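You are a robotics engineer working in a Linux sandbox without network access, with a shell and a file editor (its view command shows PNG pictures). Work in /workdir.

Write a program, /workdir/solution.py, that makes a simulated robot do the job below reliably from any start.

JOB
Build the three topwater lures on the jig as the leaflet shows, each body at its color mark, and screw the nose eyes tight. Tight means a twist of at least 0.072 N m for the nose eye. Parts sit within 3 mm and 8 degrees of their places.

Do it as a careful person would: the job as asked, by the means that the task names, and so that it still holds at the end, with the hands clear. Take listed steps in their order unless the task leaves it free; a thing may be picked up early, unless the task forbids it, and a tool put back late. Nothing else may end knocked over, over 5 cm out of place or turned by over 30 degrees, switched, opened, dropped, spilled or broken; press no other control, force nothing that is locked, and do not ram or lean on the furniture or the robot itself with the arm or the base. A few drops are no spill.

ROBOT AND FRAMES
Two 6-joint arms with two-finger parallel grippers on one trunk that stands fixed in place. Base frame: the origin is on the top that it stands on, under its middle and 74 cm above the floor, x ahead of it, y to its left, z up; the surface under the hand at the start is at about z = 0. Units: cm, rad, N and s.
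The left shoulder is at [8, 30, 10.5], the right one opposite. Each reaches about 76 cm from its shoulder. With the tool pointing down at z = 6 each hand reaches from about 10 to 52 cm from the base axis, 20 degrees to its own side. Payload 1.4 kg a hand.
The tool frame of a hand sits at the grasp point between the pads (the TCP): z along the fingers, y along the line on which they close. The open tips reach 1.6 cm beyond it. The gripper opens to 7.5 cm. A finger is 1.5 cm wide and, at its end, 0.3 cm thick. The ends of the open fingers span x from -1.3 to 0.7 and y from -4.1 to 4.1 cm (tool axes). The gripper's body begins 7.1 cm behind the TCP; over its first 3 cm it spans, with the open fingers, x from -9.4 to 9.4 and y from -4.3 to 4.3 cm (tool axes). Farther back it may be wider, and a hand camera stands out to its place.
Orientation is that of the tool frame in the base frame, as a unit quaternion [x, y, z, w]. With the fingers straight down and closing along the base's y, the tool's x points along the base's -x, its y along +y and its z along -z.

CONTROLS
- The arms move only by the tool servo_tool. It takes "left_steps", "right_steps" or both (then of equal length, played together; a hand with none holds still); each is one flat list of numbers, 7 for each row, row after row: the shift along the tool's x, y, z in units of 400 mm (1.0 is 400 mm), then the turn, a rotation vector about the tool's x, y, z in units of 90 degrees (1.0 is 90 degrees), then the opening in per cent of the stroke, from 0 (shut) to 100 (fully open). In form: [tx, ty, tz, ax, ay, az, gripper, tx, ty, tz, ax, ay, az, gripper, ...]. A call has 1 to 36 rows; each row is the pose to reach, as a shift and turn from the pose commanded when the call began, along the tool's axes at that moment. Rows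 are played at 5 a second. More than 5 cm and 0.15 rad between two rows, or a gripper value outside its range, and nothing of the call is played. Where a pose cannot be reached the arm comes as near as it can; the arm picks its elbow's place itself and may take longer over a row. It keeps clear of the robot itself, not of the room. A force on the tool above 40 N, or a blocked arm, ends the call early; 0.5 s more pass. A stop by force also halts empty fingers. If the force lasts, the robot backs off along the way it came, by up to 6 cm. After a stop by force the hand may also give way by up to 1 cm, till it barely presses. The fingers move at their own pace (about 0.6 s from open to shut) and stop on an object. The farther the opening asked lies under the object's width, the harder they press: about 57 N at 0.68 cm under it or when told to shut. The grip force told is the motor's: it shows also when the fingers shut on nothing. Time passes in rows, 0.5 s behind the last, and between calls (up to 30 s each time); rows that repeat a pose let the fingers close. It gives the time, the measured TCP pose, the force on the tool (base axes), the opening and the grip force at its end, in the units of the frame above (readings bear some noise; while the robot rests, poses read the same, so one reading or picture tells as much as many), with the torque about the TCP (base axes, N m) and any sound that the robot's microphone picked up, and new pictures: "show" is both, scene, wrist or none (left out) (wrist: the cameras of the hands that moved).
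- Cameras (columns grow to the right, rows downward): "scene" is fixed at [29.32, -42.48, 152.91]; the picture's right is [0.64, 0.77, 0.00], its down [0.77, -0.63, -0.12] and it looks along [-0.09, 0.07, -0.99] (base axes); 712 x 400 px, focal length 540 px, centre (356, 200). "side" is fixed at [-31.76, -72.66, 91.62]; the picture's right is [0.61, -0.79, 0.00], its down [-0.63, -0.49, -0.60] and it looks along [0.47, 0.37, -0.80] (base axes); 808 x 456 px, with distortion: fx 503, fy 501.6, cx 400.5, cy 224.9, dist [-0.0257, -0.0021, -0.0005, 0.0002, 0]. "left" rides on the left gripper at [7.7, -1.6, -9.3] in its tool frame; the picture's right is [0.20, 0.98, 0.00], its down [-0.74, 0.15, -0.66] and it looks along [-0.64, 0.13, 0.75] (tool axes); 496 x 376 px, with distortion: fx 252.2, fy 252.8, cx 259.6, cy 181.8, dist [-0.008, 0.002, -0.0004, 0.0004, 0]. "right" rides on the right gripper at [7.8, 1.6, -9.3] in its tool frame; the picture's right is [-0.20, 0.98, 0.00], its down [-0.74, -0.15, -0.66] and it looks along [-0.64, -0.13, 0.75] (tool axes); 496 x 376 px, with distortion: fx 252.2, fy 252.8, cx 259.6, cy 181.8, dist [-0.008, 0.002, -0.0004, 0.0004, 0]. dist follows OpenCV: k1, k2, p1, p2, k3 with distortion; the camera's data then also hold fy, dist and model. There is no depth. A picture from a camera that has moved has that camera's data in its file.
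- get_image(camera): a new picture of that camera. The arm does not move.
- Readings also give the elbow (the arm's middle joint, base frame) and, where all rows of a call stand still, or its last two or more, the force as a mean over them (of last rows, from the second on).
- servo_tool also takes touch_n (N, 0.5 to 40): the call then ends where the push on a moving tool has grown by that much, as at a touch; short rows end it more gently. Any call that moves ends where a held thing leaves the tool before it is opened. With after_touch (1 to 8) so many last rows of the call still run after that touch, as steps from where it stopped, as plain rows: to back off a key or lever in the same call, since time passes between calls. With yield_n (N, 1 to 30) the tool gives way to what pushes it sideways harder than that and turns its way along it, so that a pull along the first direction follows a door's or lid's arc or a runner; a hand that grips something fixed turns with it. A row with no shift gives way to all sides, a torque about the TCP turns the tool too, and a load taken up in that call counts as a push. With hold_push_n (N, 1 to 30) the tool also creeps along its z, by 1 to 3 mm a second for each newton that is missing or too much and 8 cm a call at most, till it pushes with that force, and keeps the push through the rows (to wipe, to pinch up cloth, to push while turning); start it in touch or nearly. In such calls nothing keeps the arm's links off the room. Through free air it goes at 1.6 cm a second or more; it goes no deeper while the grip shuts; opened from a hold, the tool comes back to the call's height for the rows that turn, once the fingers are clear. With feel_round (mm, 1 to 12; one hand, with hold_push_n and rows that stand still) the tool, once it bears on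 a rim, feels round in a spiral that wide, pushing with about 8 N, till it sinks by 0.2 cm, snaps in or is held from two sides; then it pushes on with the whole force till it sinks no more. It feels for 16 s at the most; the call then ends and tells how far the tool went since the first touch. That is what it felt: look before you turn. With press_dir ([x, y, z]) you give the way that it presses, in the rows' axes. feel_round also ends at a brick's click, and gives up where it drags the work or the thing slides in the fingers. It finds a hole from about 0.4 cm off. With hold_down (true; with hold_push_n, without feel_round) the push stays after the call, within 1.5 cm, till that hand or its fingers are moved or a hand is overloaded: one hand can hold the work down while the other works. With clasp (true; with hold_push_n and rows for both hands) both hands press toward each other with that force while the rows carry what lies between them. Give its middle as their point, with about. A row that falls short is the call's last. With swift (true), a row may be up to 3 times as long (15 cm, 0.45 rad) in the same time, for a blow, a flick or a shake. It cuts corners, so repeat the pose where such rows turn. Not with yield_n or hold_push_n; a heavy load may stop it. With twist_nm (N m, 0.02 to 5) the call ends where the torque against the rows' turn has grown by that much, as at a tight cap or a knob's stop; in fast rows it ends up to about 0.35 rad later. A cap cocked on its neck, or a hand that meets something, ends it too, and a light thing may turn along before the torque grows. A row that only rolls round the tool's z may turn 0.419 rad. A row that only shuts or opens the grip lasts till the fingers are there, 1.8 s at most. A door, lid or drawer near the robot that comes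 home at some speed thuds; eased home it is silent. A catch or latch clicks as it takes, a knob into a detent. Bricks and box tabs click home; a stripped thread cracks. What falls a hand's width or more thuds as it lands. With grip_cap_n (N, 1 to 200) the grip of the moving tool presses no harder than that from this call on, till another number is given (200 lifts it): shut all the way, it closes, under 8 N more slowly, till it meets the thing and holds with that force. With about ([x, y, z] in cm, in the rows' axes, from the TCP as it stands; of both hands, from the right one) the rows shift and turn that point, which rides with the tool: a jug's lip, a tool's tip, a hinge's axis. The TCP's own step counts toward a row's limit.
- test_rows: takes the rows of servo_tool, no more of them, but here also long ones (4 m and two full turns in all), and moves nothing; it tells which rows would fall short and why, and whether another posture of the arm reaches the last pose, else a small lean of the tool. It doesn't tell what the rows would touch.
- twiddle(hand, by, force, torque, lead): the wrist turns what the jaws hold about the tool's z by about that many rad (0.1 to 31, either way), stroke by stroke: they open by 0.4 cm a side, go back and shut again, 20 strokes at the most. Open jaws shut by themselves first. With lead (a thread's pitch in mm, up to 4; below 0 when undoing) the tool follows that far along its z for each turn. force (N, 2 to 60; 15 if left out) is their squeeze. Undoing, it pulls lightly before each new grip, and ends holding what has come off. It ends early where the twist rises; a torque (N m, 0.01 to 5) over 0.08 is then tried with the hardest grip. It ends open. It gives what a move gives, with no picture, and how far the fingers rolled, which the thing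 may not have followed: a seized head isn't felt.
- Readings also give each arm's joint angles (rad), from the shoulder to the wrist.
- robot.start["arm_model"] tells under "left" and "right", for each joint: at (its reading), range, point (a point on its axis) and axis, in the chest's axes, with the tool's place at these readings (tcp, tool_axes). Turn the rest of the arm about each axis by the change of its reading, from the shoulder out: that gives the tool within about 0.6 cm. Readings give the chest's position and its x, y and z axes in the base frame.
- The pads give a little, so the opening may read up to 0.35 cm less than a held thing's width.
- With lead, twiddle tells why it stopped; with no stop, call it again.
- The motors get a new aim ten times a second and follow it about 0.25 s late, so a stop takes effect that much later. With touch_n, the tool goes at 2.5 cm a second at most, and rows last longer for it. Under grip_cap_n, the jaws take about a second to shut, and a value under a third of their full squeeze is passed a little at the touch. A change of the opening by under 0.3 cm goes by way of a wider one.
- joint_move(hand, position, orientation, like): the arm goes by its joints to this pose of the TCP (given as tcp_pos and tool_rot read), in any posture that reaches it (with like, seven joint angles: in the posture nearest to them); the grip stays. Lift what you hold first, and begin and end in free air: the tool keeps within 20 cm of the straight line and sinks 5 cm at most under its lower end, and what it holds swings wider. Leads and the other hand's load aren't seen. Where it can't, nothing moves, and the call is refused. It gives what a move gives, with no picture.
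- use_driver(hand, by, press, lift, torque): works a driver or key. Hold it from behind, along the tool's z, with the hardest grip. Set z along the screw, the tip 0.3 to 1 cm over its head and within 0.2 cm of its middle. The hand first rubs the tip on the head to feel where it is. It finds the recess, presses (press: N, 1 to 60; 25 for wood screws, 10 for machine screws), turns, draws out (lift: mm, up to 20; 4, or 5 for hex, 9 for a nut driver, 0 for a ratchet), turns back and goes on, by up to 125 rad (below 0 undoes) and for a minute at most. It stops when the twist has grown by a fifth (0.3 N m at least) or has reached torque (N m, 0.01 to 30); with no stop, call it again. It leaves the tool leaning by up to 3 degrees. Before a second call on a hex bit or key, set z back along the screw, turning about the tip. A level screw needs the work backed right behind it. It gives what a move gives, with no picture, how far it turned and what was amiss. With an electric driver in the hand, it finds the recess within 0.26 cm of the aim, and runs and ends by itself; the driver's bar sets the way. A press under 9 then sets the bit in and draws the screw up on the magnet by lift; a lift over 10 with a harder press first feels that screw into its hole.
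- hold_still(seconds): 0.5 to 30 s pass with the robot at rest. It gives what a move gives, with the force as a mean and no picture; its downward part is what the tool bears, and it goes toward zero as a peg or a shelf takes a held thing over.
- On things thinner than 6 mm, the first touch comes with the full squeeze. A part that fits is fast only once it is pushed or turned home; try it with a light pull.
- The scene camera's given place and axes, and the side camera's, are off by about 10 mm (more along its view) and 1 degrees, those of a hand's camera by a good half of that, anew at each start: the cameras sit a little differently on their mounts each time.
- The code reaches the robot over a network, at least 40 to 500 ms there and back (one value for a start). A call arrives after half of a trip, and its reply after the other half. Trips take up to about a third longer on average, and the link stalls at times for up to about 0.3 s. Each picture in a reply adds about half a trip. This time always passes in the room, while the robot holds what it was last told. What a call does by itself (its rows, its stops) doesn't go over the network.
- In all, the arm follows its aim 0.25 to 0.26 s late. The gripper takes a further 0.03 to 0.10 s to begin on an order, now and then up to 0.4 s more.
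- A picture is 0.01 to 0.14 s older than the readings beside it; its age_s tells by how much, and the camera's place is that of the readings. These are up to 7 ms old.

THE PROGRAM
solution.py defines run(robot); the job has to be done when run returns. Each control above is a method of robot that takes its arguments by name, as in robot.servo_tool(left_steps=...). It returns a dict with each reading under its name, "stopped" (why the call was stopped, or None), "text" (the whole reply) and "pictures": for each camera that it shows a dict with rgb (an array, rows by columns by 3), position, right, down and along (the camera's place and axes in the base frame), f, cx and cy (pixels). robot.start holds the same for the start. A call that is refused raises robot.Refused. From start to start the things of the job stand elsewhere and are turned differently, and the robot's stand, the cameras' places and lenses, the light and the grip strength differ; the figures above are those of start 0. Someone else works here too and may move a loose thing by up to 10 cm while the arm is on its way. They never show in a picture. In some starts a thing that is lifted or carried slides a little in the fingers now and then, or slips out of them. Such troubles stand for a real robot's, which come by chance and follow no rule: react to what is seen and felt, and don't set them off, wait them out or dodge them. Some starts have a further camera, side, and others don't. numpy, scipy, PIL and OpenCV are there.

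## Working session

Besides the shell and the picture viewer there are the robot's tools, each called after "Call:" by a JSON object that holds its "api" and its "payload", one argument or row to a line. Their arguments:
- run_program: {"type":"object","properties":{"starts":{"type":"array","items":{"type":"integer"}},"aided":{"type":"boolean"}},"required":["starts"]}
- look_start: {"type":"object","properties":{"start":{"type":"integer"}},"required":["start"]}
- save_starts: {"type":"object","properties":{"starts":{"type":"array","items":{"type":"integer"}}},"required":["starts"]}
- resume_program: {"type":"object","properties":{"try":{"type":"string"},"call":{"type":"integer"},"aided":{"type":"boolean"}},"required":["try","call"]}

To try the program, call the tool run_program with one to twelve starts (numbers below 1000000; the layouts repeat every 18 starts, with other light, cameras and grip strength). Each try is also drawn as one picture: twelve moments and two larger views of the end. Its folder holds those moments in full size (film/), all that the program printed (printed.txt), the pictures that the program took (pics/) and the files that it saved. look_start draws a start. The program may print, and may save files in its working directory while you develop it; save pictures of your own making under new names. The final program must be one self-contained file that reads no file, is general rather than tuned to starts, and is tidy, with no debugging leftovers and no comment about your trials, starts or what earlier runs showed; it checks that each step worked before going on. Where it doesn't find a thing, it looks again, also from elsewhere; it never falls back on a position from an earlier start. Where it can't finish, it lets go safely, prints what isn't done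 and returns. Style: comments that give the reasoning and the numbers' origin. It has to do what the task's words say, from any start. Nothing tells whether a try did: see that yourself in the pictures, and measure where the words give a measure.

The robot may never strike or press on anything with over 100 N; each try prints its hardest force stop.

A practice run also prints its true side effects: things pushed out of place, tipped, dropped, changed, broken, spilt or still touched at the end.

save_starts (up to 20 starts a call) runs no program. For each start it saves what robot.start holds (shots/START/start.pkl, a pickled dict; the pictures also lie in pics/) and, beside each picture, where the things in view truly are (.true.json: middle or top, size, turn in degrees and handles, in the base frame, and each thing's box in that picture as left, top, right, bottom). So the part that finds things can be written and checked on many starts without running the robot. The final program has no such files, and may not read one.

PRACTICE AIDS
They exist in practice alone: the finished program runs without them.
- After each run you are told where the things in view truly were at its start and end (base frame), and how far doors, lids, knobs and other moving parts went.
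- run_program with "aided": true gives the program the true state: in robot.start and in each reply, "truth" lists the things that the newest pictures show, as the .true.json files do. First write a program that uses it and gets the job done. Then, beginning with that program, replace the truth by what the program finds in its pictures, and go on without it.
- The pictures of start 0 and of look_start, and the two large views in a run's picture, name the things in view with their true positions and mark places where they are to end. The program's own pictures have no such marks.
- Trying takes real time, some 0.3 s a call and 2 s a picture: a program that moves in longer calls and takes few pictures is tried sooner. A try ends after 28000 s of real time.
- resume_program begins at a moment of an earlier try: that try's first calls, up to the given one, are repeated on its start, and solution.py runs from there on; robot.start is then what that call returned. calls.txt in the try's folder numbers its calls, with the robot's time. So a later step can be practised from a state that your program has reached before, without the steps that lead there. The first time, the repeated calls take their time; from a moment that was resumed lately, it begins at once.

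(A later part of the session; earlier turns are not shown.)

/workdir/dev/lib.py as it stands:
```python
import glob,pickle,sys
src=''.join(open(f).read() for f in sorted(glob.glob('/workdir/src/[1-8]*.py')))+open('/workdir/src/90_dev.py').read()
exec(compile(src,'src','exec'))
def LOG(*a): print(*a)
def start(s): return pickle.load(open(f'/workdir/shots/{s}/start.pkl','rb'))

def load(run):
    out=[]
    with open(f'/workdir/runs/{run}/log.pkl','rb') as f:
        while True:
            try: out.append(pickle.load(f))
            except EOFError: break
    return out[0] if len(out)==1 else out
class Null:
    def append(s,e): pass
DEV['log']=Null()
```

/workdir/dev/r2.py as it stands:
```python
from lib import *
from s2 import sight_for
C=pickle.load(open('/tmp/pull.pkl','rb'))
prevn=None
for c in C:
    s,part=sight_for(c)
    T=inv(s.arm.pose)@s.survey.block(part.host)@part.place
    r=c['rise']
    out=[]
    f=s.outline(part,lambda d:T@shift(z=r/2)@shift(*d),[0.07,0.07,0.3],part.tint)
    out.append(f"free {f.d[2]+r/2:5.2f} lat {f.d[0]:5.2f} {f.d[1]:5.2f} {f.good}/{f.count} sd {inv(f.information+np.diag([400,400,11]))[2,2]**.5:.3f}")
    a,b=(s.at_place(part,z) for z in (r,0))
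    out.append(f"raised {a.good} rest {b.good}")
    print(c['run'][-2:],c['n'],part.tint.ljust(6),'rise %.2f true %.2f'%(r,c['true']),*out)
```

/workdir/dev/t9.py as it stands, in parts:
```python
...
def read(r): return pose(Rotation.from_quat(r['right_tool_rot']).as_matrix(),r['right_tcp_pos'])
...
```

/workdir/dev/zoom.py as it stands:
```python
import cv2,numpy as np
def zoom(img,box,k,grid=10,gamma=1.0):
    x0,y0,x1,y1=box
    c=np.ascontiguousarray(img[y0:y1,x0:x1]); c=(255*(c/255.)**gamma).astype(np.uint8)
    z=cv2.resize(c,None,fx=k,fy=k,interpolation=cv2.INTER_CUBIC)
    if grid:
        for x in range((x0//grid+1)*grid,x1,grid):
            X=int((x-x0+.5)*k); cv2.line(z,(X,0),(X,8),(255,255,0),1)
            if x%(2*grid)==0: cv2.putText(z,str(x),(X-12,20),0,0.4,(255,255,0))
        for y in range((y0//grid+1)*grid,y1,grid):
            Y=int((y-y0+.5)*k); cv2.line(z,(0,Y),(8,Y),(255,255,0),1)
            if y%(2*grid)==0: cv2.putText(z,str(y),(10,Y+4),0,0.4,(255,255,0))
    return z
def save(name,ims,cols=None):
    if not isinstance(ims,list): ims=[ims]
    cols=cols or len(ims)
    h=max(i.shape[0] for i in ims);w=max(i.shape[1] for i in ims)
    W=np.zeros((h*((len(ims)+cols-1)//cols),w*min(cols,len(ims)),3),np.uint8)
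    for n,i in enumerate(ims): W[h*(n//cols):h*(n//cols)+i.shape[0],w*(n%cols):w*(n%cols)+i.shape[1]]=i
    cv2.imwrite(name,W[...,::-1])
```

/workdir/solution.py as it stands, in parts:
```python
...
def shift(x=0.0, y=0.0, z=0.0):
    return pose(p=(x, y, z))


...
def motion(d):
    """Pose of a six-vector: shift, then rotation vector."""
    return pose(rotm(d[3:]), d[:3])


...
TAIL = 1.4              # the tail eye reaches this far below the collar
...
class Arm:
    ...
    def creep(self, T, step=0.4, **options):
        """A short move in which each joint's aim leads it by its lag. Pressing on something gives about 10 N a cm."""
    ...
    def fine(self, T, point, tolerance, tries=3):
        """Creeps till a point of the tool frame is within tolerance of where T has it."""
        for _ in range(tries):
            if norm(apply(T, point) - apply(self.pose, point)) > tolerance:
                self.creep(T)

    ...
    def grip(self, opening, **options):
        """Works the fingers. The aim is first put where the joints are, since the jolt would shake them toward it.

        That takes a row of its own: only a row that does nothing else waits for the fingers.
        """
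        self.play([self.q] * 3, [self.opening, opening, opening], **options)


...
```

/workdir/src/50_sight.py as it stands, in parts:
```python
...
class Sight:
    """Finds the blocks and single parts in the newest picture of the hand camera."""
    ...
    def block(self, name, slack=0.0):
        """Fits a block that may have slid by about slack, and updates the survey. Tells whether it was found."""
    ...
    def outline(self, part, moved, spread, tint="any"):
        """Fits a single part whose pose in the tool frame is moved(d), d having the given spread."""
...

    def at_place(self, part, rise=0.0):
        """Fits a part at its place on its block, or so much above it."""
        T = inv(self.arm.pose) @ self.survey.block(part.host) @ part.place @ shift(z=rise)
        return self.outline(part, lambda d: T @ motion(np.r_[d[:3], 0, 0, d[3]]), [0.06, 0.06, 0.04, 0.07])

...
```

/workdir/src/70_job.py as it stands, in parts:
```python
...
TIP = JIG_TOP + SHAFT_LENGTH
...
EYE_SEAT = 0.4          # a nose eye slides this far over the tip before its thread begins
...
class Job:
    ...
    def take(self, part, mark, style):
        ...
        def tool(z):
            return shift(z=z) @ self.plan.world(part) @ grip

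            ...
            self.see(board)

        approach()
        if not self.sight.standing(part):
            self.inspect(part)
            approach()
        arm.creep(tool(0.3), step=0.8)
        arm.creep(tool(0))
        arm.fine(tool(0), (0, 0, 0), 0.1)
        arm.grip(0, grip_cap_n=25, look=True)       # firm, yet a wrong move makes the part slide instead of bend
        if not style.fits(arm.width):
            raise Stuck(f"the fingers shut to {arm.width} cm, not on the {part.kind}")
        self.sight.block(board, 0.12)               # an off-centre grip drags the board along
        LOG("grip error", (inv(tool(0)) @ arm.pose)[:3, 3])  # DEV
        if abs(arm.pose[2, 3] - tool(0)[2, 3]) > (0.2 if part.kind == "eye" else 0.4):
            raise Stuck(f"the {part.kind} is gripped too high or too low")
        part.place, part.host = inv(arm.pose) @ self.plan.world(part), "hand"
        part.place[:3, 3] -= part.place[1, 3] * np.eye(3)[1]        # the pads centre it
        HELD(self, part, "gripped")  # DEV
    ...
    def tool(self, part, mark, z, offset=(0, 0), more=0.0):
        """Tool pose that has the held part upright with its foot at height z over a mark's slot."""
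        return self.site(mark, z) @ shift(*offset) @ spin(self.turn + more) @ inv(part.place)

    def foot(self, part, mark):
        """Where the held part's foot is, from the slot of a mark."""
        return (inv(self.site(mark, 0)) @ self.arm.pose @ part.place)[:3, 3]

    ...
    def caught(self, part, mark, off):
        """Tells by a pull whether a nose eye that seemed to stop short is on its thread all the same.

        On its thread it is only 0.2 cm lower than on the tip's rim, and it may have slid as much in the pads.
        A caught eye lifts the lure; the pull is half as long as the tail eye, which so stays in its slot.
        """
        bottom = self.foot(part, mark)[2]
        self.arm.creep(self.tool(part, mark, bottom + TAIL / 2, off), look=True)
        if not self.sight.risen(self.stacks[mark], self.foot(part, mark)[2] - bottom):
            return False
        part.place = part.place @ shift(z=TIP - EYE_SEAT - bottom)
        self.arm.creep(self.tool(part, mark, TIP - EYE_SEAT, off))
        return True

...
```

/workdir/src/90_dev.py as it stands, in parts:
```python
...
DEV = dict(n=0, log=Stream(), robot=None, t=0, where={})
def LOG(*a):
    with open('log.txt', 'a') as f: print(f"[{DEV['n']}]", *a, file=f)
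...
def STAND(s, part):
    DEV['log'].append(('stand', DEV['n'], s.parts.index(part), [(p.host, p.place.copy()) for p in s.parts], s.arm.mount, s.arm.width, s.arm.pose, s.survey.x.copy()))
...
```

```bash
cd /workdir && python3 - <<'E'
s=open('src/50_sight.py').read()
old=s[s.index("    def at_place(self"):]
new='''    def at_rest(self, part):
        """Pose in the tool frame of a part at its place on its block."""
        return inv(self.arm.pose) @ self.survey.block(part.host) @ part.place

    def raised(self, head, by):
        """Tells whether a head is seen more than so much above its place; one at rest reads within 0.2 cm."""
        T = self.at_rest(head) @ shift(z=by)
        fit = self.outline(head, lambda d: T @ shift(*d), [0.07, 0.07, 0.3], head.tint)
        LOG("risen", by + fit.d[2], fit.good, fit.count, [t["centre"] for t in DEV["robot"].truth or [] if "head" in t["name"]])  # DEV
        STAND(self, head)  # DEV
        return fit.good > 0.4 * fit.count and fit.d[2] > 0

    def standing(self, part):
        """Tells whether a part is seen at its place on its block."""
        # The hub below a bead and the rim below a head have much the same outline, so these go by their colour.
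        T, tint = self.at_rest(part), part.tint if part.kind in ("bead", "head") else "any"
        fit = self.outline(part, lambda d: T @ motion(np.r_[d[:3], 0, 0, d[3]]), [0.06, 0.06, 0.04, 0.07], tint)
        LOG("standing", part.kind, part.tint, part.host, fit.good, fit.count, fit.d)  # DEV
        STAND(self, part)  # DEV
        # Of a part that is there about half of the outline or more fits, of an empty pin a third at most.
        return fit.good > max(10, 0.4 * fit.count)
'''
s=s.replace(old,new);open('src/50_sight.py','w').write(s)
s=open('src/70_job.py').read()
old=s[s.index("        A caught eye lifts the lure;"):s.index("        part.place = part.place @ shift(z=TIP - EYE_SEAT - bottom)")]
new='''        A caught eye lifts the lure; the pull is shorter than the tail eye, which so stays in its slot.
        """
        bottom, pull = self.foot(part, mark)[2], 0.6 * TAIL
        self.arm.creep(self.tool(part, mark, bottom + pull, off), look=True)
        LOG("pulled", self.foot(part, mark)[2] - bottom)  # DEV
        if not self.sight.raised(self.stacks[mark][-1], pull / 2):
            return False
'''
s=s.replace(old,new)
s=s.replace('''        arm.fine(tool(0), (0, 0, 0), 0.1)
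''','''        arm.fine(tool(0), (0, 0, 0), 0.1)
        arm.fine(tool(0), (0, 0, 0), 0.17, 5)       # friction scatters each try; a gross miss is not let pass
''')
open('src/70_job.py','w').write(s)
E
cat dev/pull.py dev/full.py; dev/build.sh pull; (time dev/py dev/mock.py 3) 2>&1 | tail -12
```

```text
DEV['pull']=True

real_run = run
def main(robot):
    try: real_run(robot); LOG('END')
    finally: robot.get_image(camera='right'); robot.get_image(camera='scene')
def run(robot): dev_run(robot, main)

real_run = run
def main(robot):
    try: real_run(robot); LOG('END')
    finally: robot.get_image(camera='right'); robot.get_image(camera='scene')
def run(robot): dev_run(robot, main)
started [87.862  2.5  ] [-0.151 -0.469 13.489] 0.07
back 0.27
The nose eye at the orange mark is tight: 0.20 N m after 4.1 turns.
started [87.486  3.5  ] [ 0.15  -0.674 13.478] 0.07
back 0.27
The nose eye at the white mark is tight: 0.20 N m after 4.1 turns.
The three lures are built.
3 calls 466 t 1027.600000000002

real	1m17.312s
user	1m16.108s
sys	0m1.134s
```

Call:
{"api": "run_program", "payload": {
  "starts": [79,81,82,83,84,86,87,89,90,91,92,106],
  "aided": true
}}

```text
start 79: the program ran to its end; ended at 1118 s after 547 calls; force stops 0; side effects: none; picture: runs/023_start79/film.png
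truly, at the start (base frame, cm): lure jig middle [21.0, -35.0, 1.1], turned -90.0 degrees; lure shaft middle [25.9, -3.2, 7.2], turned -94.0 degrees; propeller middle [28.2, -61.4, 3.2], turned -79.0 degrees; red bead middle [20.1, -56.2, 3.3], turned -79.0 degrees; white lure body middle [19.0, -9.3, 4.3], turned -94.0 degrees; red lure head middle [12.1, -15.3, 3.4], turned -94.0 degrees; lure shaft middle [25.5, -9.7, 7.2], turned -94.0 degrees; propeller middle [29.5, -68.1, 3.2], turned -79.0 degrees; red bead middle [21.3, -62.6, 3.3], turned -79.0 degrees; orange lure body middle [18.6, -15.7, 3.8], turned -94.0 degrees; propeller middle [34.4, -60.2, 3.2], turned -79.0 degrees; black lure head middle [12.9, -2.4, 3.4], turned -94.0 degrees; lure shaft middle [25.0, -16.2, 7.2], turned -94.0 degrees; propeller middle [35.7, -66.9, 3.2], turned -79.0 degrees; red bead middle [22.5, -68.9, 3.3], turned -79.0 degrees; green lure body middle [19.4, -2.8, 4.3], turned -94.0 degrees
truly, at the end (base frame, cm): lure jig middle [21.0, -35.0, 1.1], turned -90.0 degrees; lure shaft middle [21.6, -26.5, 7.5], turned -90.0 degrees; propeller middle [21.5, -26.5, 4.1], turned 91.0 degrees; white lure body middle [21.5, -26.5, 8.1], turned -147.0 degrees; red lure head middle [21.5, -26.5, 12.0], turned -90.0 degrees; lure shaft middle [21.6, -35.0, 7.5], turned -88.0 degrees; propeller middle [21.5, -35.0, 4.1], turned -87.0 degrees; orange lure body middle [21.5, -35.0, 7.6], turned -135.0 degrees; propeller middle [21.5, -35.0, 10.0], turned -88.0 degrees; black lure head middle [21.5, -35.0, 12.0], turned -88.0 degrees; lure shaft middle [21.6, -43.5, 7.5], turned -91.0 degrees; propeller middle [21.6, -43.5, 4.1], turned -90.0 degrees; green lure body middle [21.7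, -43.6, 8.1], turned 162.0 degrees; yellow lure head middle [21.7, -43.6, 12.0], turned 87.0 degrees; nose eye middle [21.6, -43.5, 14.9], turned -52.0 degrees; nose eye middle [21.6, -35.0, 14.9], turned -34.0 degrees
The nose eye at the green mark is tight: 0.15 N m after 4.1 turns.
The nose eye at the orange mark is tight: 0.13 N m after 4.0 turns.
The nose eye at the white mark is tight: 0.14 N m after 4.1 turns.
The three lures are built.

start 81: the program ran to its end; ended at 1044 s after 540 calls; force stops 0; side effects: none; picture: runs/023_start81/film.png
truly, at the start (base frame, cm): lure jig middle [21.0, -35.0, 1.1], turned -90.0 degrees; lure shaft middle [23.9, -3.0, 7.2], turned -88.0 degrees; propeller middle [17.3, -62.0, 3.2], turned -110.0 degrees; white lure body middle [17.6, -9.8, 4.3], turned -88.0 degrees; red lure head middle [11.4, -16.6, 3.4], turned -88.0 degrees; lure shaft middle [24.1, -9.5, 7.2], turned -88.0 degrees; propeller middle [15.0, -68.4, 3.2], turned -110.0 degrees; orange lure body middle [17.9, -16.3, 3.8], turned -88.0 degrees; propeller middle [23.2, -64.2, 3.2], turned -110.0 degrees; black lure head middle [10.9, -3.6, 3.4], turned -88.0 degrees; lure shaft middle [24.4, -16.0, 7.2], turned -88.0 degrees; propeller middle [20.9, -70.6, 3.2], turned -110.0 degrees; red bead middle [8.6, -65.6, 3.3], turned -110.0 degrees; green lure body middle [17.4, -3.3, 4.3], turned -88.0 degrees; yellow lure head middle [11.1, -10.1, 3.4], turned -88.0 degrees; nose eye middle [17.5, -54.7, 4.0], turned -110.0 degrees
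truly, at the end (base frame, cm): lure jig middle [21.0, -35.0, 1.1], turned -90.0 degrees; lure shaft middle [21.6, -26.5, 7.5], turned -90.0 degrees; white lure body middle [21.5, -26.5, 8.1], turned -149.0 degrees; red lure head middle [21.5, -26.5, 12.0], turned -91.0 degrees; lure shaft middle [21.6, -35.0, 7.5], turned -90.0 degrees; orange lure body middle [21.5, -34.9, 7.6], turned -129.0 degrees; propeller middle [21.5, -34.9, 10.0], turned -85.0 degrees; black lure head middle [21.5, -35.0, 12.0], turned -86.0 degrees; lure shaft middle [21.6, -43.5, 7.5], turned -90.0 degrees; red bead middle [21.6, -26.5, 5.1], turned -17.0 degrees; green lure body middle [21.6, -43.5, 8.1], turned 160.0 degrees; yellow lure head middle [21.6, -43.5, 12.0], turned 91.0 degrees; nose eye middle [21.6, -43.5, 14.9], turned -40.0 degrees; nose eye middle [21.6, -35.0, 14.9], turned -37.0 degrees; clear coat tin middle [41.0, 28.0, 5.0], turned -95.0 degrees; primer tin middle [49.0, 17.0, 3.8], turned -90.0 degrees
The nose eye at the green mark is tight: 0.12 N m after 4.1 turns.
The nose eye at the orange mark is tight: 0.12 N m after 4.1 turns.
The nose eye at the white mark is tight: 0.15 N m after 4.1 turns.
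The three lures are built.

start 82: the program ran to its end; ended at 1150 s after 568 calls; force stops 0; side effects: none; picture: runs/023_start82/film.png
truly, at the start (base frame, cm): lure jig middle [21.0, -35.0, 1.1], turned -90.0 degrees; lure shaft middle [31.9, -1.5, 7.2], turned -82.0 degrees; propeller middle [30.0, -63.3, 3.2], turned -100.0 degrees; red bead middle [24.2, -55.5, 3.3], turned -100.0 degrees; white lure body middle [26.4, -8.9, 4.3], turned -82.0 degrees; red lure head middle [20.9, -16.3, 3.4], turned -82.0 degrees; lure shaft middle [32.8, -8.0, 7.2], turned -82.0 degrees; propeller middle [28.8, -70.0, 3.2], turned -100.0 degrees; red bead middle [23.1, -61.9, 3.3], turned -100.0 degrees; orange lure body middle [27.3, -15.3, 3.8], turned -82.0 degrees; propeller middle [36.2, -64.3, 3.2], turned -100.0 degrees; black lure head middle [19.0, -3.4, 3.4], turned -82.0 degrees; lure shaft middle [33.7, -14.4, 7.2], turned -82.0 degrees; propeller middle [35.0, -71.0, 3.2], turned -100.0 degrees; red bead middle [22.0, -68.3, 3.3], turned -100.0 degrees; green lure body middle [25.4, -2.5, 4.3], turned -82.0 degrees
truly, at the end (base frame, cm): lure jig middle [21.0, -35.0, 1.1], turned -90.0 degrees; lure shaft middle [21.6, -26.5, 7.5], turned -90.0 degrees; propeller middle [21.6, -26.5, 4.1], turned 90.0 degrees; red bead middle [21.6, -43.5, 5.1], turned -122.0 degrees; white lure body middle [21.5, -26.6, 8.1], turned -125.0 degrees; red lure head middle [21.5, -26.5, 12.0], turned -91.0 degrees; lure shaft middle [21.6, -35.0, 7.5], turned -91.0 degrees; propeller middle [21.5, -35.0, 4.1], turned -90.0 degrees; red bead middle [21.5, -35.0, 5.1], turned -61.0 degrees; orange lure body middle [21.6, -35.1, 7.6],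 turned -132.0 degrees; propeller middle [21.6, -35.1, 10.0], turned -90.0 degrees; black lure head middle [21.6, -35.1, 12.0], turned -90.0 degrees; lure shaft middle [21.6, -43.5, 7.5], turned -91.0 degrees; propeller middle [21.6, -43.5, 4.1], turned -87.0 degrees; red bead middle [21.6, -26.5, 5.1], turned -20.0 degrees; green lure body middle [21.6, -43.6, 8.1], turned 177.0 degrees
The nose eye at the green mark is tight: 0.13 N m after 4.1 turns.
The nose eye at the orange mark is tight: 0.18 N m after 4.1 turns.
The nose eye at the white mark is tight: 0.15 N m after 4.1 turns.
The three lures are built.

start 83: the program ran to its end; ended at 1204 s after 588 calls; force stops 0; side effects: none; picture: runs/023_start83/film.png
truly, at the start (base frame, cm): lure jig middle [21.0, -35.0, 1.1], turned -90.0 degrees; lure shaft middle [30.3, -1.9, 7.2], turned -100.0 degrees; propeller middle [27.5, -65.3, 3.2], turned -97.0 degrees; white lure body middle [22.8, -7.2, 4.3], turned -100.0 degrees; red lure head middle [15.3, -12.5, 3.4], turned -100.0 degrees; lure shaft middle [29.2, -8.3, 7.2], turned -100.0 degrees; propeller middle [26.7, -72.1, 3.2], turned -97.0 degrees; orange lure body middle [21.7, -13.6, 3.8], turned -100.0 degrees; propeller middle [33.8, -66.1, 3.2], turned -97.0 degrees; black lure head middle [17.5, 0.3, 3.4], turned -100.0 degrees; lure shaft middle [28.1, -14.7, 7.2], turned -100.0 degrees; propeller middle [32.9, -72.9, 3.2], turned -97.0 degrees; green lure body middle [23.9, -0.8, 4.3], turned -100.0 degrees; yellow lure head middle [16.4, -6.1, 3.4], turned -100.0 degrees; clear coat tin middle [41.0, 28.0, 5.0], turned -95.0 degrees; leaflet middle [48.8, -23.0, 13.3], turned -96.0 degrees
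truly, at the end (base frame, cm): lure jig middle [21.0, -35.0, 1.1], turned -90.0 degrees; lure shaft middle [21.6, -26.5, 7.5], turned -90.0 degrees; propeller middle [21.6, -26.5, 4.1], turned 94.0 degrees; white lure body middle [21.5, -26.5, 8.1], turned -146.0 degrees; red lure head middle [21.5, -26.5, 12.0], turned -93.0 degrees; lure shaft middle [21.6, -35.0, 7.5], turned -92.0 degrees; propeller middle [21.6, -34.9, 4.1], turned -94.0 degrees; orange lure body middle [21.5, -35.0, 7.6], turned -180.0 degrees; black lure head middle [21.5, -35.0, 12.0], turned -91.0 degrees; lure shaft middle [21.6, -43.5, 7.5], turned -91.0 degrees; propeller middle [21.6, -43.6, 4.1], turned -91.0 degrees; green lure body middle [21.6, -43.5, 8.1], turned 157.0 degrees; yellow lure head middle [21.6, -43.5, 12.0], turned 88.0 degrees; clear coat tin middle [41.0, 28.0, 5.0], turned -95.0 degrees; primer tin middle [49.0, 17.0, 3.8], turned -90.0 degrees; body board middle [22.6, -7.3, 1.9], turned -100.0 degrees
The nose eye at the green mark is tight: 0.17 N m after 4.1 turns.
The nose eye at the orange mark is tight: 0.27 N m after 4.1 turns.
The nose eye at the white mark is tight: 0.17 N m after 4.1 turns.
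The three lures are built.

start 84: the program ran to its end; ended at 1206 s after 565 calls; force stops 0; side effects: none; picture: runs/023_start84/film.png
truly, at the start (base frame, cm): lure jig middle [21.0, -35.0, 1.1], turned -90.0 degrees; lure shaft middle [33.3, -1.9, 7.2], turned -95.0 degrees; propeller middle [31.1, -63.4, 3.2], turned -70.0 degrees; red bead middle [22.3, -59.5, 3.3], turned -70.0 degrees; white lure body middle [26.2, -7.7, 4.3], turned -95.0 degrees; red lure head middle [19.2, -13.6, 3.4], turned -95.0 degrees; lure shaft middle [32.7, -8.3, 7.2], turned -95.0 degrees; propeller middle [33.4, -69.8, 3.2], turned -70.0 degrees; red bead middle [24.4, -65.6, 3.3], turned -70.0 degrees; orange lure body middle [25.6, -14.2, 3.8], turned -95.0 degrees; propeller middle [37.0, -61.3, 3.2], turned -70.0 degrees; black lure head middle [20.3, -0.7, 3.4], turned -95.0 degrees; lure shaft middle [32.1, -14.8, 7.2], turned -95.0 degrees; propeller middle [39.3, -67.7, 3.2], turned -70.0 degrees; red bead middle [26.6, -71.7, 3.3], turned -70.0 degrees; green lure body middle [26.8, -1.3, 4.3], turned -95.0 degrees
truly, at the end (base frame, cm): lure jig middle [21.0, -35.0, 1.1], turned -90.0 degrees; lure shaft middle [21.6, -26.5, 7.5], turned -90.0 degrees; propeller middle [21.5, -26.5, 4.1], turned 90.0 degrees; red bead middle [21.6, -43.5, 5.1], turned -54.0 degrees; white lure body middle [21.5, -26.5, 8.1], turned -132.0 degrees; red lure head middle [21.5, -26.5, 12.0], turned -89.0 degrees; lure shaft middle [21.6, -35.0, 7.5], turned -91.0 degrees; propeller middle [21.6, -35.0, 4.1], turned -87.0 degrees; red bead middle [21.5, -34.9, 5.1], turned -23.0 degrees; orange lure body middle [21.6, -35.0, 7.6], turned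 -129.0 degrees; propeller middle [21.6, -35.0, 10.0], turned -87.0 degrees; black lure head middle [21.6, -35.0, 12.0], turned -87.0 degrees; lure shaft middle [21.6, -43.5, 7.5], turned -92.0 degrees; propeller middle [21.6, -43.6, 4.1], turned -92.0 degrees; red bead middle [21.5, -26.5, 5.1], turned -2.0 degrees; green lure body middle [21.6, -43.6, 8.1], turned 162.0 degrees
The nose eye at the green mark is tight: 0.18 N m after 4.1 turns.
The nose eye at the orange mark is tight: 0.13 N m after 4.1 turns.
The nose eye at the white mark is tight: 0.13 N m after 4.1 turns.
The three lures are built.

start 86: the program ran to its end; ended at 1216 s after 549 calls; force stops 0; side effects: none; picture: runs/023_start86/film.png
truly, at the start (base frame, cm): lure jig middle [21.0, -35.0, 1.1], turned -90.0 degrees; lure shaft middle [26.6, -3.6, 7.2], turned -92.0 degrees; propeller middle [33.7, -63.1, 3.2], turned -107.0 degrees; red bead middle [28.9, -54.7, 3.3], turned -107.0 degrees; white lure body middle [19.9, -9.8, 4.3], turned -92.0 degrees; red lure head middle [13.1, -16.0, 3.4], turned -92.0 degrees; lure shaft middle [26.4, -10.1, 7.2], turned -92.0 degrees; propeller middle [31.7, -69.6, 3.2], turned -107.0 degrees; red bead middle [27.0, -60.9, 3.3], turned -107.0 degrees; orange lure body middle [19.6, -16.3, 3.8], turned -92.0 degrees; propeller middle [39.7, -64.9, 3.2], turned -107.0 degrees; black lure head middle [13.6, -3.1, 3.4], turned -92.0 degrees; lure shaft middle [26.1, -16.6, 7.2], turned -92.0 degrees; propeller middle [37.7, -71.5, 3.2], turned -107.0 degrees; red bead middle [25.2, -67.1, 3.3], turned -107.0 degrees; green lure body middle [20.1, -3.3, 4.3], turned -92.0 degrees
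truly, at the end (base frame, cm): lure jig middle [21.0, -35.0, 1.1], turned -90.0 degrees; lure shaft middle [21.6, -26.5, 7.5], turned -89.0 degrees; propeller middle [21.6, -26.6, 4.1], turned 90.0 degrees; red bead middle [21.6, -43.5, 5.1], turned -82.0 degrees; white lure body middle [21.5, -26.5, 8.1], turned -148.0 degrees; red lure head middle [21.5, -26.5, 12.0], turned -89.0 degrees; lure shaft middle [21.6, -35.0, 7.5], turned -90.0 degrees; propeller middle [21.5, -34.9, 10.0], turned -87.0 degrees; red bead middle [21.5, -34.9, 5.1], turned -66.0 degrees; orange lure body middle [21.5, -35.0, 7.6], turned -133.0 degrees; propeller middle [21.5, -34.9, 4.1], turned -85.0 degrees; black lure head middle [21.5, -34.9, 12.0], turned -87.0 degrees; lure shaft middle [21.6, -43.5, 7.5], turned -92.0 degrees; propeller middle [21.6, -43.5, 4.1], turned -92.0 degrees; red bead middle [21.5, -26.5, 5.1], turned -35.0 degrees; green lure body middle [21.7, -43.6, 8.1], turned 162.0 degrees
The nose eye at the green mark is tight: 0.17 N m after 4.1 turns.
The nose eye at the orange mark is tight: 0.13 N m after 4.1 turns.
The nose eye at the white mark is tight: 0.15 N m after 4.1 turns.
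The three lures are built.

start 87: the program ran to its end; ended at 1183 s after 612 calls; force stops 0; side effects: none; picture: runs/023_start87/film.png
truly, at the start (base frame, cm): lure jig middle [21.0, -35.0, 1.1], turned -90.0 degrees; lure shaft middle [39.8, -4.1, 7.2], turned -96.0 degrees; propeller middle [21.9, -65.6, 3.2], turned -59.0 degrees; red bead middle [12.5, -63.5, 3.3], turned -59.0 degrees; white lure body middle [32.6, -9.9, 4.3], turned -96.0 degrees; red lure head middle [25.5, -15.8, 3.4], turned -96.0 degrees; lure shaft middle [39.1, -10.6, 7.2], turned -96.0 degrees; propeller middle [25.5, -71.4, 3.2], turned -59.0 degrees; red bead middle [15.9, -69.0, 3.3], turned -59.0 degrees; orange lure body middle [32.0, -16.4, 3.8], turned -96.0 degrees; propeller middle [27.3, -62.3, 3.2], turned -59.0 degrees; black lure head middle [26.8, -2.8, 3.4], turned -96.0 degrees; lure shaft middle [38.5, -17.1, 7.2], turned -96.0 degrees; propeller middle [30.8, -68.1, 3.2], turned -59.0 degrees; red bead middle [19.2, -74.6, 3.3], turned -59.0 degrees; green lure body middle [33.3, -3.5, 4.3], turned -96.0 degrees
truly, at the end (base frame, cm): lure jig middle [21.0, -35.0, 1.1], turned -90.0 degrees; lure shaft middle [21.6, -26.5, 7.5], turned -90.0 degrees; propeller middle [21.5, -35.0, 10.0], turned -87.0 degrees; red bead middle [21.6, -43.5, 5.1], turned -21.0 degrees; white lure body middle [21.6, -26.5, 8.1], turned -124.0 degrees; red lure head middle [21.6, -26.5, 12.0], turned -76.0 degrees; lure shaft middle [21.6, -35.0, 7.5], turned -89.0 degrees; propeller middle [21.5, -43.4, 4.1], turned -94.0 degrees; red bead middle [21.6, -34.9, 5.1], turned 3.0 degrees; orange lure body middle [21.5, -35.0, 7.6], turned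 -137.0 degrees; propeller middle [21.5, -26.5, 4.1], turned 85.0 degrees; black lure head middle [21.5, -35.0, 12.0], turned -87.0 degrees; lure shaft middle [21.6, -43.5, 7.5], turned -90.0 degrees; propeller middle [21.6, -35.0, 4.1], turned -87.0 degrees; red bead middle [21.6, -26.5, 5.1], turned 19.0 degrees; green lure body middle [21.5, -43.5, 8.1], turned 176.0 degrees
The nose eye at the green mark is tight: 0.16 N m after 4.1 turns.
The nose eye at the orange mark is tight: 0.15 N m after 4.1 turns.
The nose eye at the white mark is tight: 0.18 N m after 4.1 turns.
The three lures are built.

start 89: the program ran to its end; ended at 1116 s after 576 calls; force stops 0; side effects: none; picture: runs/023_start89/film.png
truly, at the start (base frame, cm): lure jig middle [21.0, -35.0, 1.1], turned -90.0 degrees; lure shaft middle [26.0, -2.2, 7.2], turned -98.0 degrees; propeller middle [21.3, -64.7, 3.2], turned -56.0 degrees; red bead middle [11.7, -63.1, 3.3], turned -56.0 degrees; white lure body middle [18.6, -7.7, 4.3], turned -98.0 degrees; red lure head middle [11.3, -13.2, 3.4], turned -98.0 degrees; lure shaft middle [25.1, -8.7, 7.2], turned -98.0 degrees; propeller middle [25.1, -70.4, 3.2], turned -56.0 degrees; red bead middle [15.4, -68.5, 3.3], turned -56.0 degrees; orange lure body middle [17.7, -14.2, 3.8], turned -98.0 degrees; propeller middle [26.5, -61.2, 3.2], turned -56.0 degrees; black lure head middle [13.1, -0.4, 3.4], turned -98.0 degrees; lure shaft middle [24.1, -15.1, 7.2], turned -98.0 degrees; propeller middle [30.3, -66.9, 3.2], turned -56.0 degrees; red bead middle [19.0, -73.9, 3.3], turned -56.0 degrees; green lure body middle [19.6, -1.3, 4.3], turned -98.0 degrees
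truly, at the end (base frame, cm): lure jig middle [21.0, -35.0, 1.1], turned -90.0 degrees; lure shaft middle [21.6, -26.5, 7.5], turned -91.0 degrees; propeller middle [21.6, -34.9, 10.0], turned -92.0 degrees; red bead middle [21.6, -43.4, 5.1], turned -13.0 degrees; white lure body middle [21.6, -26.5, 8.1], turned -151.0 degrees; red lure head middle [21.6, -26.5, 12.0], turned -90.0 degrees; lure shaft middle [21.6, -35.0, 7.5], turned -93.0 degrees; propeller middle [21.6, -43.5, 4.1], turned -89.0 degrees; red bead middle [21.5, -35.0, 5.1], turned -1.0 degrees; orange lure body middle [21.5, -35.0, 7.6], turned 157.0 degrees; propeller middle [21.5, -26.5, 4.1], turned 88.0 degrees; black lure head middle [21.5, -34.9, 12.0], turned -91.0 degrees; propeller middle [21.6, -35.0, 4.1], turned -93.0 degrees; red bead middle [21.6, -26.5, 5.1], turned 30.0 degrees; green lure body middle [21.6, -43.4, 8.1], turned 160.0 degrees; yellow lure head middle [21.6, -43.4, 12.0], turned 91.0 degrees
The nose eye at the green mark is tight: 0.13 N m after 4.1 turns.
The nose eye at the orange mark is tight: 0.26 N m after 4.1 turns.
The nose eye at the white mark is tight: 0.14 N m after 4.1 turns.
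The three lures are built.

start 90: the program ran to its end; ended at 1258 s after 576 calls; force stops 0; side effects: none; picture: runs/023_start90/film.png
truly, at the start (base frame, cm): lure jig middle [21.0, -35.0, 1.1], turned -90.0 degrees; lure shaft middle [29.9, -2.9, 7.2], turned -109.0 degrees; propeller middle [19.5, -66.6, 3.2], turned -95.0 degrees; red bead middle [13.1, -59.4, 3.3], turned -95.0 degrees; white lure body middle [21.6, -6.9, 4.3], turned -109.0 degrees; red lure head middle [13.4, -11.0, 3.4], turned -109.0 degrees; lure shaft middle [27.8, -9.1, 7.2], turned -109.0 degrees; propeller middle [18.9, -73.4, 3.2], turned -95.0 degrees; red bead middle [12.5, -65.8, 3.3], turned -95.0 degrees; orange lure body middle [19.5, -13.1, 3.8], turned -109.0 degrees; propeller middle [25.8, -67.2, 3.2], turned -95.0 degrees; black lure head middle [17.6, 1.3, 3.4], turned -109.0 degrees; lure shaft middle [25.6, -15.2, 7.2], turned -109.0 degrees; propeller middle [25.2, -74.0, 3.2], turned -95.0 degrees; red bead middle [12.0, -72.3, 3.3], turned -95.0 degrees; green lure body middle [23.7, -0.8, 4.3], turned -109.0 degrees
truly, at the end (base frame, cm): lure jig middle [21.0, -35.0, 1.1], turned -90.0 degrees; lure shaft middle [21.6, -26.5, 7.5], turned -89.0 degrees; propeller middle [21.6, -26.6, 4.1], turned 92.0 degrees; red bead middle [21.6, -43.5, 5.1], turned -71.0 degrees; white lure body middle [21.6, -26.5, 8.1], turned -139.0 degrees; red lure head middle [21.6, -26.5, 12.0], turned -87.0 degrees; lure shaft middle [21.6, -35.0, 7.5], turned -91.0 degrees; propeller middle [21.6, -35.0, 4.1], turned -91.0 degrees; red bead middle [21.6, -35.0, 5.1], turned -49.0 degrees; orange lure body middle [21.5, -35.1, 7.6],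 turned 180.0 degrees; propeller middle [21.5, -35.1, 10.0], turned -90.0 degrees; black lure head middle [21.5, -35.0, 12.0], turned -90.0 degrees; propeller middle [21.5, -43.5, 4.1], turned -96.0 degrees; red bead middle [21.5, -26.5, 5.1], turned 0.0 degrees; green lure body middle [21.5, -43.6, 8.1], turned 146.0 degrees; yellow lure head middle [21.6, -43.6, 12.0], turned 88.0 degrees
The nose eye at the green mark is tight: 0.13 N m after 4.1 turns.
The nose eye at the orange mark is tight: 0.26 N m after 4.1 turns.
The nose eye at the white mark is tight: 0.14 N m after 4.0 turns.
The three lures are built.

start 91: the program ran to its end; ended at 38 s after 8 calls; force stops 0; side effects: none; picture: runs/023_start91/film.png
truly, at the start (base frame, cm): lure jig middle [21.0, -35.0, 1.1], turned -90.0 degrees; lure shaft middle [25.6, -0.5, 7.2], turned -96.0 degrees; propeller middle [30.8, -63.5, 3.2], turned -71.0 degrees; red bead middle [22.1, -59.4, 3.3], turned -71.0 degrees; white lure body middle [18.5, -6.3, 4.3], turned -96.0 degrees; red lure head middle [11.4, -12.2, 3.4], turned -96.0 degrees; lure shaft middle [25.0, -6.9, 7.2], turned -96.0 degrees; propeller middle [33.0, -69.9, 3.2], turned -71.0 degrees; red bead middle [24.1, -65.5, 3.3], turned -71.0 degrees; orange lure body middle [17.9, -12.8, 3.8], turned -96.0 degrees; propeller middle [36.8, -61.5, 3.2], turned -71.0 degrees; black lure head middle [12.7, 0.8, 3.4], turned -96.0 degrees; lure shaft middle [24.3, -13.4, 7.2], turned -96.0 degrees; propeller middle [39.0, -67.9, 3.2], turned -71.0 degrees; red bead middle [26.2, -71.7, 3.3], turned -71.0 degrees; green lure body middle [19.1, 0.2, 4.3], turned -96.0 degrees
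truly, at the end (base frame, cm): lure jig middle [21.0, -35.0, 1.1], turned -90.0 degrees; lure shaft middle [25.6, -0.5, 7.2], turned -96.0 degrees; propeller middle [30.8, -63.5, 3.2], turned -71.0 degrees; red bead middle [22.1, -59.4, 3.3], turned -71.0 degrees; white lure body middle [18.5, -6.3, 4.3], turned -96.0 degrees; red lure head middle [11.4, -12.2, 3.4], turned -96.0 degrees; lure shaft middle [25.0, -6.9, 7.2], turned -96.0 degrees; propeller middle [33.0, -69.9, 3.2], turned -71.0 degrees; red bead middle [24.1, -65.5, 3.3], turned -71.0 degrees; orange lure body middle [17.9, -12.8, 3.8], turned -96.0 degrees; propeller middle [36.8, -61.5, 3.2], turned -71.0 degrees; black lure head middle [12.7, 0.8, 3.4], turned -96.0 degrees; lure shaft middle [24.3, -13.4, 7.2], turned -96.0 degrees; propeller middle [39.0, -67.9, 3.2], turned -71.0 degrees; red bead middle [26.2, -71.7, 3.3], turned -71.0 degrees; green lure body middle [19.1, 0.2, 4.3], turned -96.0 degrees
Stopped: the hand camera does not make out the fingers. Not done: shaft at the green mark, shaft at the orange mark, shaft at the white mark, propeller at the green mark, propeller at the orange mark, propeller at the white mark, bead at the green mark, bead at the orange mark, bead at the white mark, body at the green mark, body at the orange mark, body at the white mark, propeller at the orange mark, head at the green mark, head at the orange mark, head at the white mark, eye at the green mark, eye at the orange mark, eye at the white mark.

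start 92: the program ran to its end; ended at 1083 s after 579 calls; force stops 0; side effects: none; picture: runs/023_start92/film.png
truly, at the start (base frame, cm): lure jig middle [21.0, -35.0, 1.1], turned -90.0 degrees; lure shaft middle [32.2, -0.9, 7.2], turned -94.0 degrees; propeller middle [18.0, -63.7, 3.2], turned -95.0 degrees; red bead middle [11.6, -56.4, 3.3], turned -95.0 degrees; white lure body middle [25.2, -6.9, 4.3], turned -94.0 degrees; red lure head middle [18.3, -12.9, 3.4], turned -94.0 degrees; lure shaft middle [31.7, -7.4, 7.2], turned -94.0 degrees; propeller middle [17.4, -70.4, 3.2], turned -95.0 degrees; red bead middle [11.1, -62.8, 3.3], turned -95.0 degrees; orange lure body middle [24.8, -13.4, 3.8], turned -94.0 degrees; propeller middle [24.3, -64.2, 3.2], turned -95.0 degrees; black lure head middle [19.2, 0.1, 3.4], turned -94.0 degrees; lure shaft middle [31.3, -13.9, 7.2], turned -94.0 degrees; propeller middle [23.7, -71.0, 3.2], turned -95.0 degrees; red bead middle [10.5, -69.3, 3.3], turned -95.0 degrees; green lure body middle [25.7, -0.4, 4.3], turned -94.0 degrees
truly, at the end (base frame, cm): lure jig middle [21.0, -35.0, 1.1], turned -90.0 degrees; lure shaft middle [21.6, -26.5, 7.5], turned -90.0 degrees; propeller middle [21.6, -26.4, 4.1], turned 93.0 degrees; red bead middle [21.6, -43.4, 5.1], turned -62.0 degrees; white lure body middle [21.5, -26.5, 8.1], turned -130.0 degrees; red lure head middle [21.5, -26.5, 12.0], turned -88.0 degrees; lure shaft middle [21.6, -35.0, 7.5], turned -91.0 degrees; propeller middle [21.5, -35.0, 4.1], turned -88.0 degrees; red bead middle [21.5, -34.9, 5.1], turned -24.0 degrees; orange lure body middle [21.5, -35.0, 7.6], turned -170.0 degrees; propeller middle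 [21.5, -35.0, 10.0], turned -89.0 degrees; black lure head middle [21.5, -35.0, 12.0], turned -89.0 degrees; lure shaft middle [21.6, -43.5, 7.5], turned -91.0 degrees; propeller middle [21.6, -43.4, 4.1], turned -89.0 degrees; red bead middle [21.6, -26.4, 5.1], turned -2.0 degrees; green lure body middle [21.6, -43.4, 8.1], turned 168.0 degrees
The nose eye at the green mark is tight: 0.13 N m after 4.1 turns.
The nose eye at the orange mark is tight: 0.12 N m after 4.1 turns.
The nose eye at the white mark is tight: 0.14 N m after 4.1 turns.
The three lures are built.

start 106: the program ran to its end; ended at 1333 s after 607 calls; force stops 0; side effects: none; picture: runs/023_start106/film.png
truly, at the start (base frame, cm): lure jig middle [31.1, -32.5, 1.1], turned 135.0 degrees; lure shaft middle [50.1, -63.7, 7.2], turned 134.0 degrees; propeller middle [15.6, -7.6, 3.2], turned 135.0 degrees; red bead middle [25.3, -7.4, 3.3], turned 135.0 degrees; white lure body middle [50.3, -54.5, 4.3], turned 134.0 degrees; red lure head middle [50.5, -45.3, 3.4], turned 134.0 degrees; lure shaft middle [45.6, -59.0, 7.2], turned 134.0 degrees; propeller middle [10.8, -2.8, 3.2], turned 135.0 degrees; red bead middle [20.7, -2.8, 3.3], turned 135.0 degrees; orange lure body middle [45.8, -49.8, 3.8], turned 134.0 degrees; propeller middle [11.1, -12.1, 3.2], turned 135.0 degrees; black lure head middle [59.5, -54.7, 3.4], turned 134.0 degrees; lure shaft middle [41.1, -54.3, 7.2], turned 134.0 degrees; propeller middle [6.3, -7.3, 3.2], turned 135.0 degrees; red bead middle [16.1, 1.8, 3.3], turned 135.0 degrees; green lure body middle [54.8, -59.2, 4.3], turned 134.0 degrees
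truly, at the end (base frame, cm): lure jig middle [31.1, -32.5, 1.1], turned 135.0 degrees; lure shaft middle [36.7, -39.0, 7.5], turned 133.0 degrees; propeller middle [36.7, -39.0, 4.1], turned -49.0 degrees; red bead middle [24.7, -27.0, 5.1], turned 93.0 degrees; white lure body middle [36.7, -39.0, 8.1], turned 140.0 degrees; red lure head middle [36.7, -39.0, 12.0], turned 134.0 degrees; lure shaft middle [30.7, -33.0, 7.5], turned 134.0 degrees; propeller middle [30.6, -33.0, 4.1], turned -48.0 degrees; red bead middle [30.6, -33.0, 5.1], turned 59.0 degrees; orange lure body middle [30.7, -32.9, 7.6], turned 149.0 degrees; propeller middle [24.7, -27.0, 4.1], turned -44.0 degrees; black lure head middle [30.7, -33.0, 12.0], turned 133.0 degrees; lure shaft middle [24.7, -27.0, 7.5], turned 133.0 degrees; propeller middle [30.6, -33.0, 10.0], turned -48.0 degrees; red bead middle [36.7, -39.0, 5.1], turned 45.0 degrees; green lure body middle [24.7, -26.9, 8.1], turned 162.0 degrees
The nose eye at the green mark is tight: 0.18 N m after 4.1 turns.
The nose eye at the orange mark is tight: 0.14 N m after 4.1 turns.
The nose eye at the white mark is tight: 0.19 N m after 4.1 turns.
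The three lures are built.
```

```bash
cd /workdir; cat runs/023_start91/log.txt | cut -c1-250; grep -h "\] calibrate" runs/0{17,18,19,20,22,23}_*/log.txt | awk '{printf "%s%s/%s ",$1,$3,$4}'; echo; dev/py dev/view.py 023_start91 3 1.0 - 0 2 3 4 7; grep -h -A1 "pulled" runs/023_*/log.txt | grep -v '^--' | awk '/pulled/{printf "%.2f>",$3} /risen/{printf "%.2f(%s/%s) ",$3,$4,$5}'; grep -H RECOVER runs/023*/log.txt | cut -c1-150
```

```text
[0] wall 02:09:13
[0] above tall (np.float64(11.149927983959971), array([19.8  , -5.2  ,  4.608]))
[0] above small (np.float64(10.95257366162046), array([ 30.5  , -62.3  ,   5.027]))
[0] above jig (np.float64(10.563681797931682), array([ 21.8  , -34.   ,   4.704]))
[0] calibrate 61 108 [-0.175  0.248  2.12   0.007  0.015  0.017]
[2] calibrate 43 108 [-1.174  0.728 -0.43   0.004  0.002 -0.003]
[3] calibrate 46 108 [-1.5    0.954 -1.326  0.004  0.002 -0.009]
[4] calibrate 58 108 [-0.227  0.268  2.077  0.004 -0.005 -0.013]
[4] GAVE UP the hand camera does not make out the fingers Traceback (most recent call last):
  File "solution.py", line 1480, in run
    job.survey_table()
    ~~~~~~~~~~~~~~~~^^
  File "solution.py", line 1132, in survey_table
    raise Stuck("the hand camera does not make out the fingers")
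<run_path>.Stuck: the hand camera does not make out the fingers

[6] END
[8] wall 02:10:41 37.0
[0]106/108 [0]97/108 [0]100/108 [0]89/108 [0]102/108 [0]104/108 [0]106/108 [0]90/108 [0]104/108 [0]106/108 [0]94/108 [0]95/108 [0]106/108 [0]106/108 [0]99/108 [0]101/108 [0]89/108 [0]98/108 [0]99/108 [0]106/108 [0]104/108 [0]103/108 [0]102/108 [0]99/108 [0]80/108 [0]98/108 [0]105/108 [0]105/108 [0]95/108 [0]102/108 [0]99/108 [0]105/108 [0]100/108 [0]100/108 [0]95/108 [0]105/108 [0]100/108 [0]95/108 [0]102/108 [0]105/108 [0]99/108 [0]103/108 [0]104/108 [0]97/108 [0]105/108 [0]97/108 [0]95/108 [0]87/108 [0]101/108 [0]101/108 [0]100/108 [0]101/108 [0]61/108 [2]43/108 [3]46/108 [4]58/108 [0]96/108 
0.70>0.22(35/40) 0.62>0.66(26/32) 0.70>0.33(20/34) 0.72>0.81(22/33) 0.78>0.75(28/34) 0.73>0.74(26/33) 0.74>0.90(31/32) 0.74>0.66(34/34) 0.63>0.69(26/33) 0.69>0.90(28/34) 0.71>0.65(32/32) 0.68>0.73(26/32) 0.68>0.94(30/32) 0.76>0.11(39/40) 0.68>0.69(31/31) 0.63>0.74(21/30) 0.76>0.97(29/31) 0.60>0.06(33/35) 0.62>0.60(30/32) 0.74>0.76(27/33) 0.74>0.71(27/32) 0.71>0.49(32/33) 0.77>0.93(27/32) 0.71>0.72(24/31) 0.71>0.78(30/31) 0.45>0.55(15/29) 0.53>0.45(21/28) 0.45>0.13(29/29) 0.65>0.07(30/30) 0.60>0.07(31/31) 0.73>0.15(31/32) 0.55>0.05(34/34) 0.57>0.11(28/29) 0.60>0.12(33/33) 0.55>0.41(24/27) 0.61>0.55(25/28) 0.66>0.69(22/31) 0.72>0.82(31/32) 0.73>0.71(32/32) 0.62>0.75(26/31) 0.79>0.90(31/32) 0.64>0.56(34/34) 0.67>0.79(30/34) 0.73>0.87(34/34) 0.70>0.01(40/41) 0.84>0.74(35/35) runs/023_start106/log.txt:[47] RECOVER Moved('tall')
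```

View /workdir/pics/a.png

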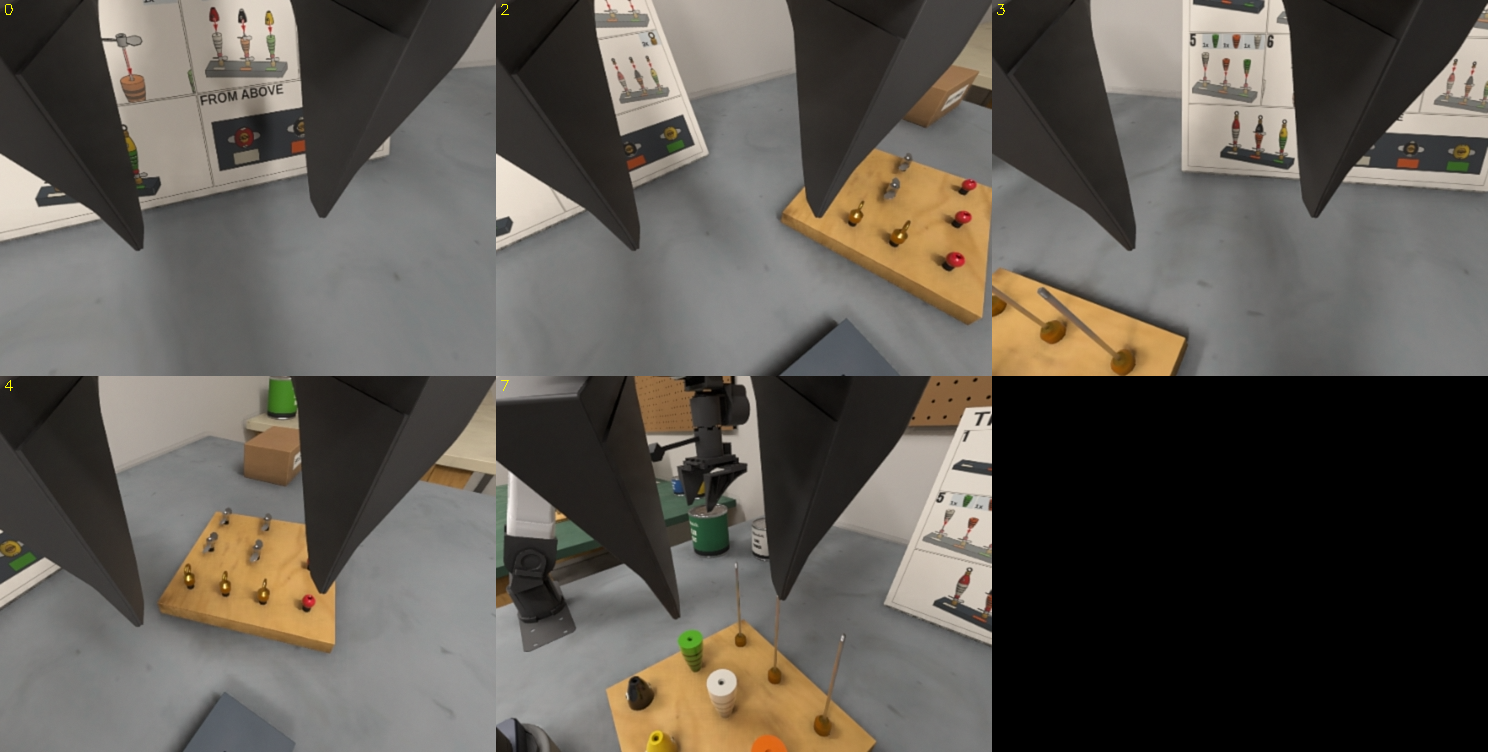

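```bash
cd /workdir && grep -h "^\[0\] calibrate" runs/0{17,18,19,20,22,23}_*/log.txt | sed 's/.*\[\(.*\)\]/\1/' | sort -u | python3 -c "
import sys,numpy as np
A=np.array([l.split() for l in sys.stdin],float);np.set_printoptions(precision=3,suppress=True);print(len(A),A.mean(0),A.std(0),A.min(0),A.max(0),sep='\n')"; ls shots | wc -l; du -sh shots runs; df -h /workdir /tmp | tail -2; sed -n '/^\[4[0-9]\]/p' runs/023_start106/log.txt | cut -c1-200
```

```text
51
[-0.01   0.004  0.091 -0.001  0.001 -0.002]
[0.309 0.411 0.76  0.006 0.006 0.007]
[-0.694 -0.993 -1.366 -0.012 -0.012 -0.016]
[0.651 0.722 2.12  0.015 0.016 0.017]
38
161M	shots
6.8G	runs
/dev/vda        252G   11G   71G  14% /
/dev/vda        252G   11G   71G  14% /
[42] poke [0. 0. 0.] [0.064 0.065 3.293]
[43] heldfit shaft 43 48 [ 0.022 -0.019  0.045  0.035]
[43] SLID
[43] home [0.095 0.007 2.273]
[43] held low shaft w 0.2 (array([-0.04, -0.13, -0.07]), 'yaw', 3, 'tilt', 0)
[44] block jig 116/125 slack 0.0 surprise 5.2 d [ 0.023  0.059  0.013 -0.002 -0.    -0.002]
[44] standing shaft brass jig 42 48 [ 0.025  0.01   0.06  -0.001]
[44] STEP ('shaft', None, 'white') 122.3
[44] grasp shaft brass 0.75 [45. -7. -5.]
[47] block tall 10/10 slack 0.02 surprise 1.7 d [ 0.087 -0.086  0.009  0.004  0.001  0.   ]
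[47] block tall 10/10 slack 0.5 surprise 0.2 d [ 0.122 -0.141 -0.105  0.003  0.001  0.003]
[47] RECOVER Moved('tall')
```

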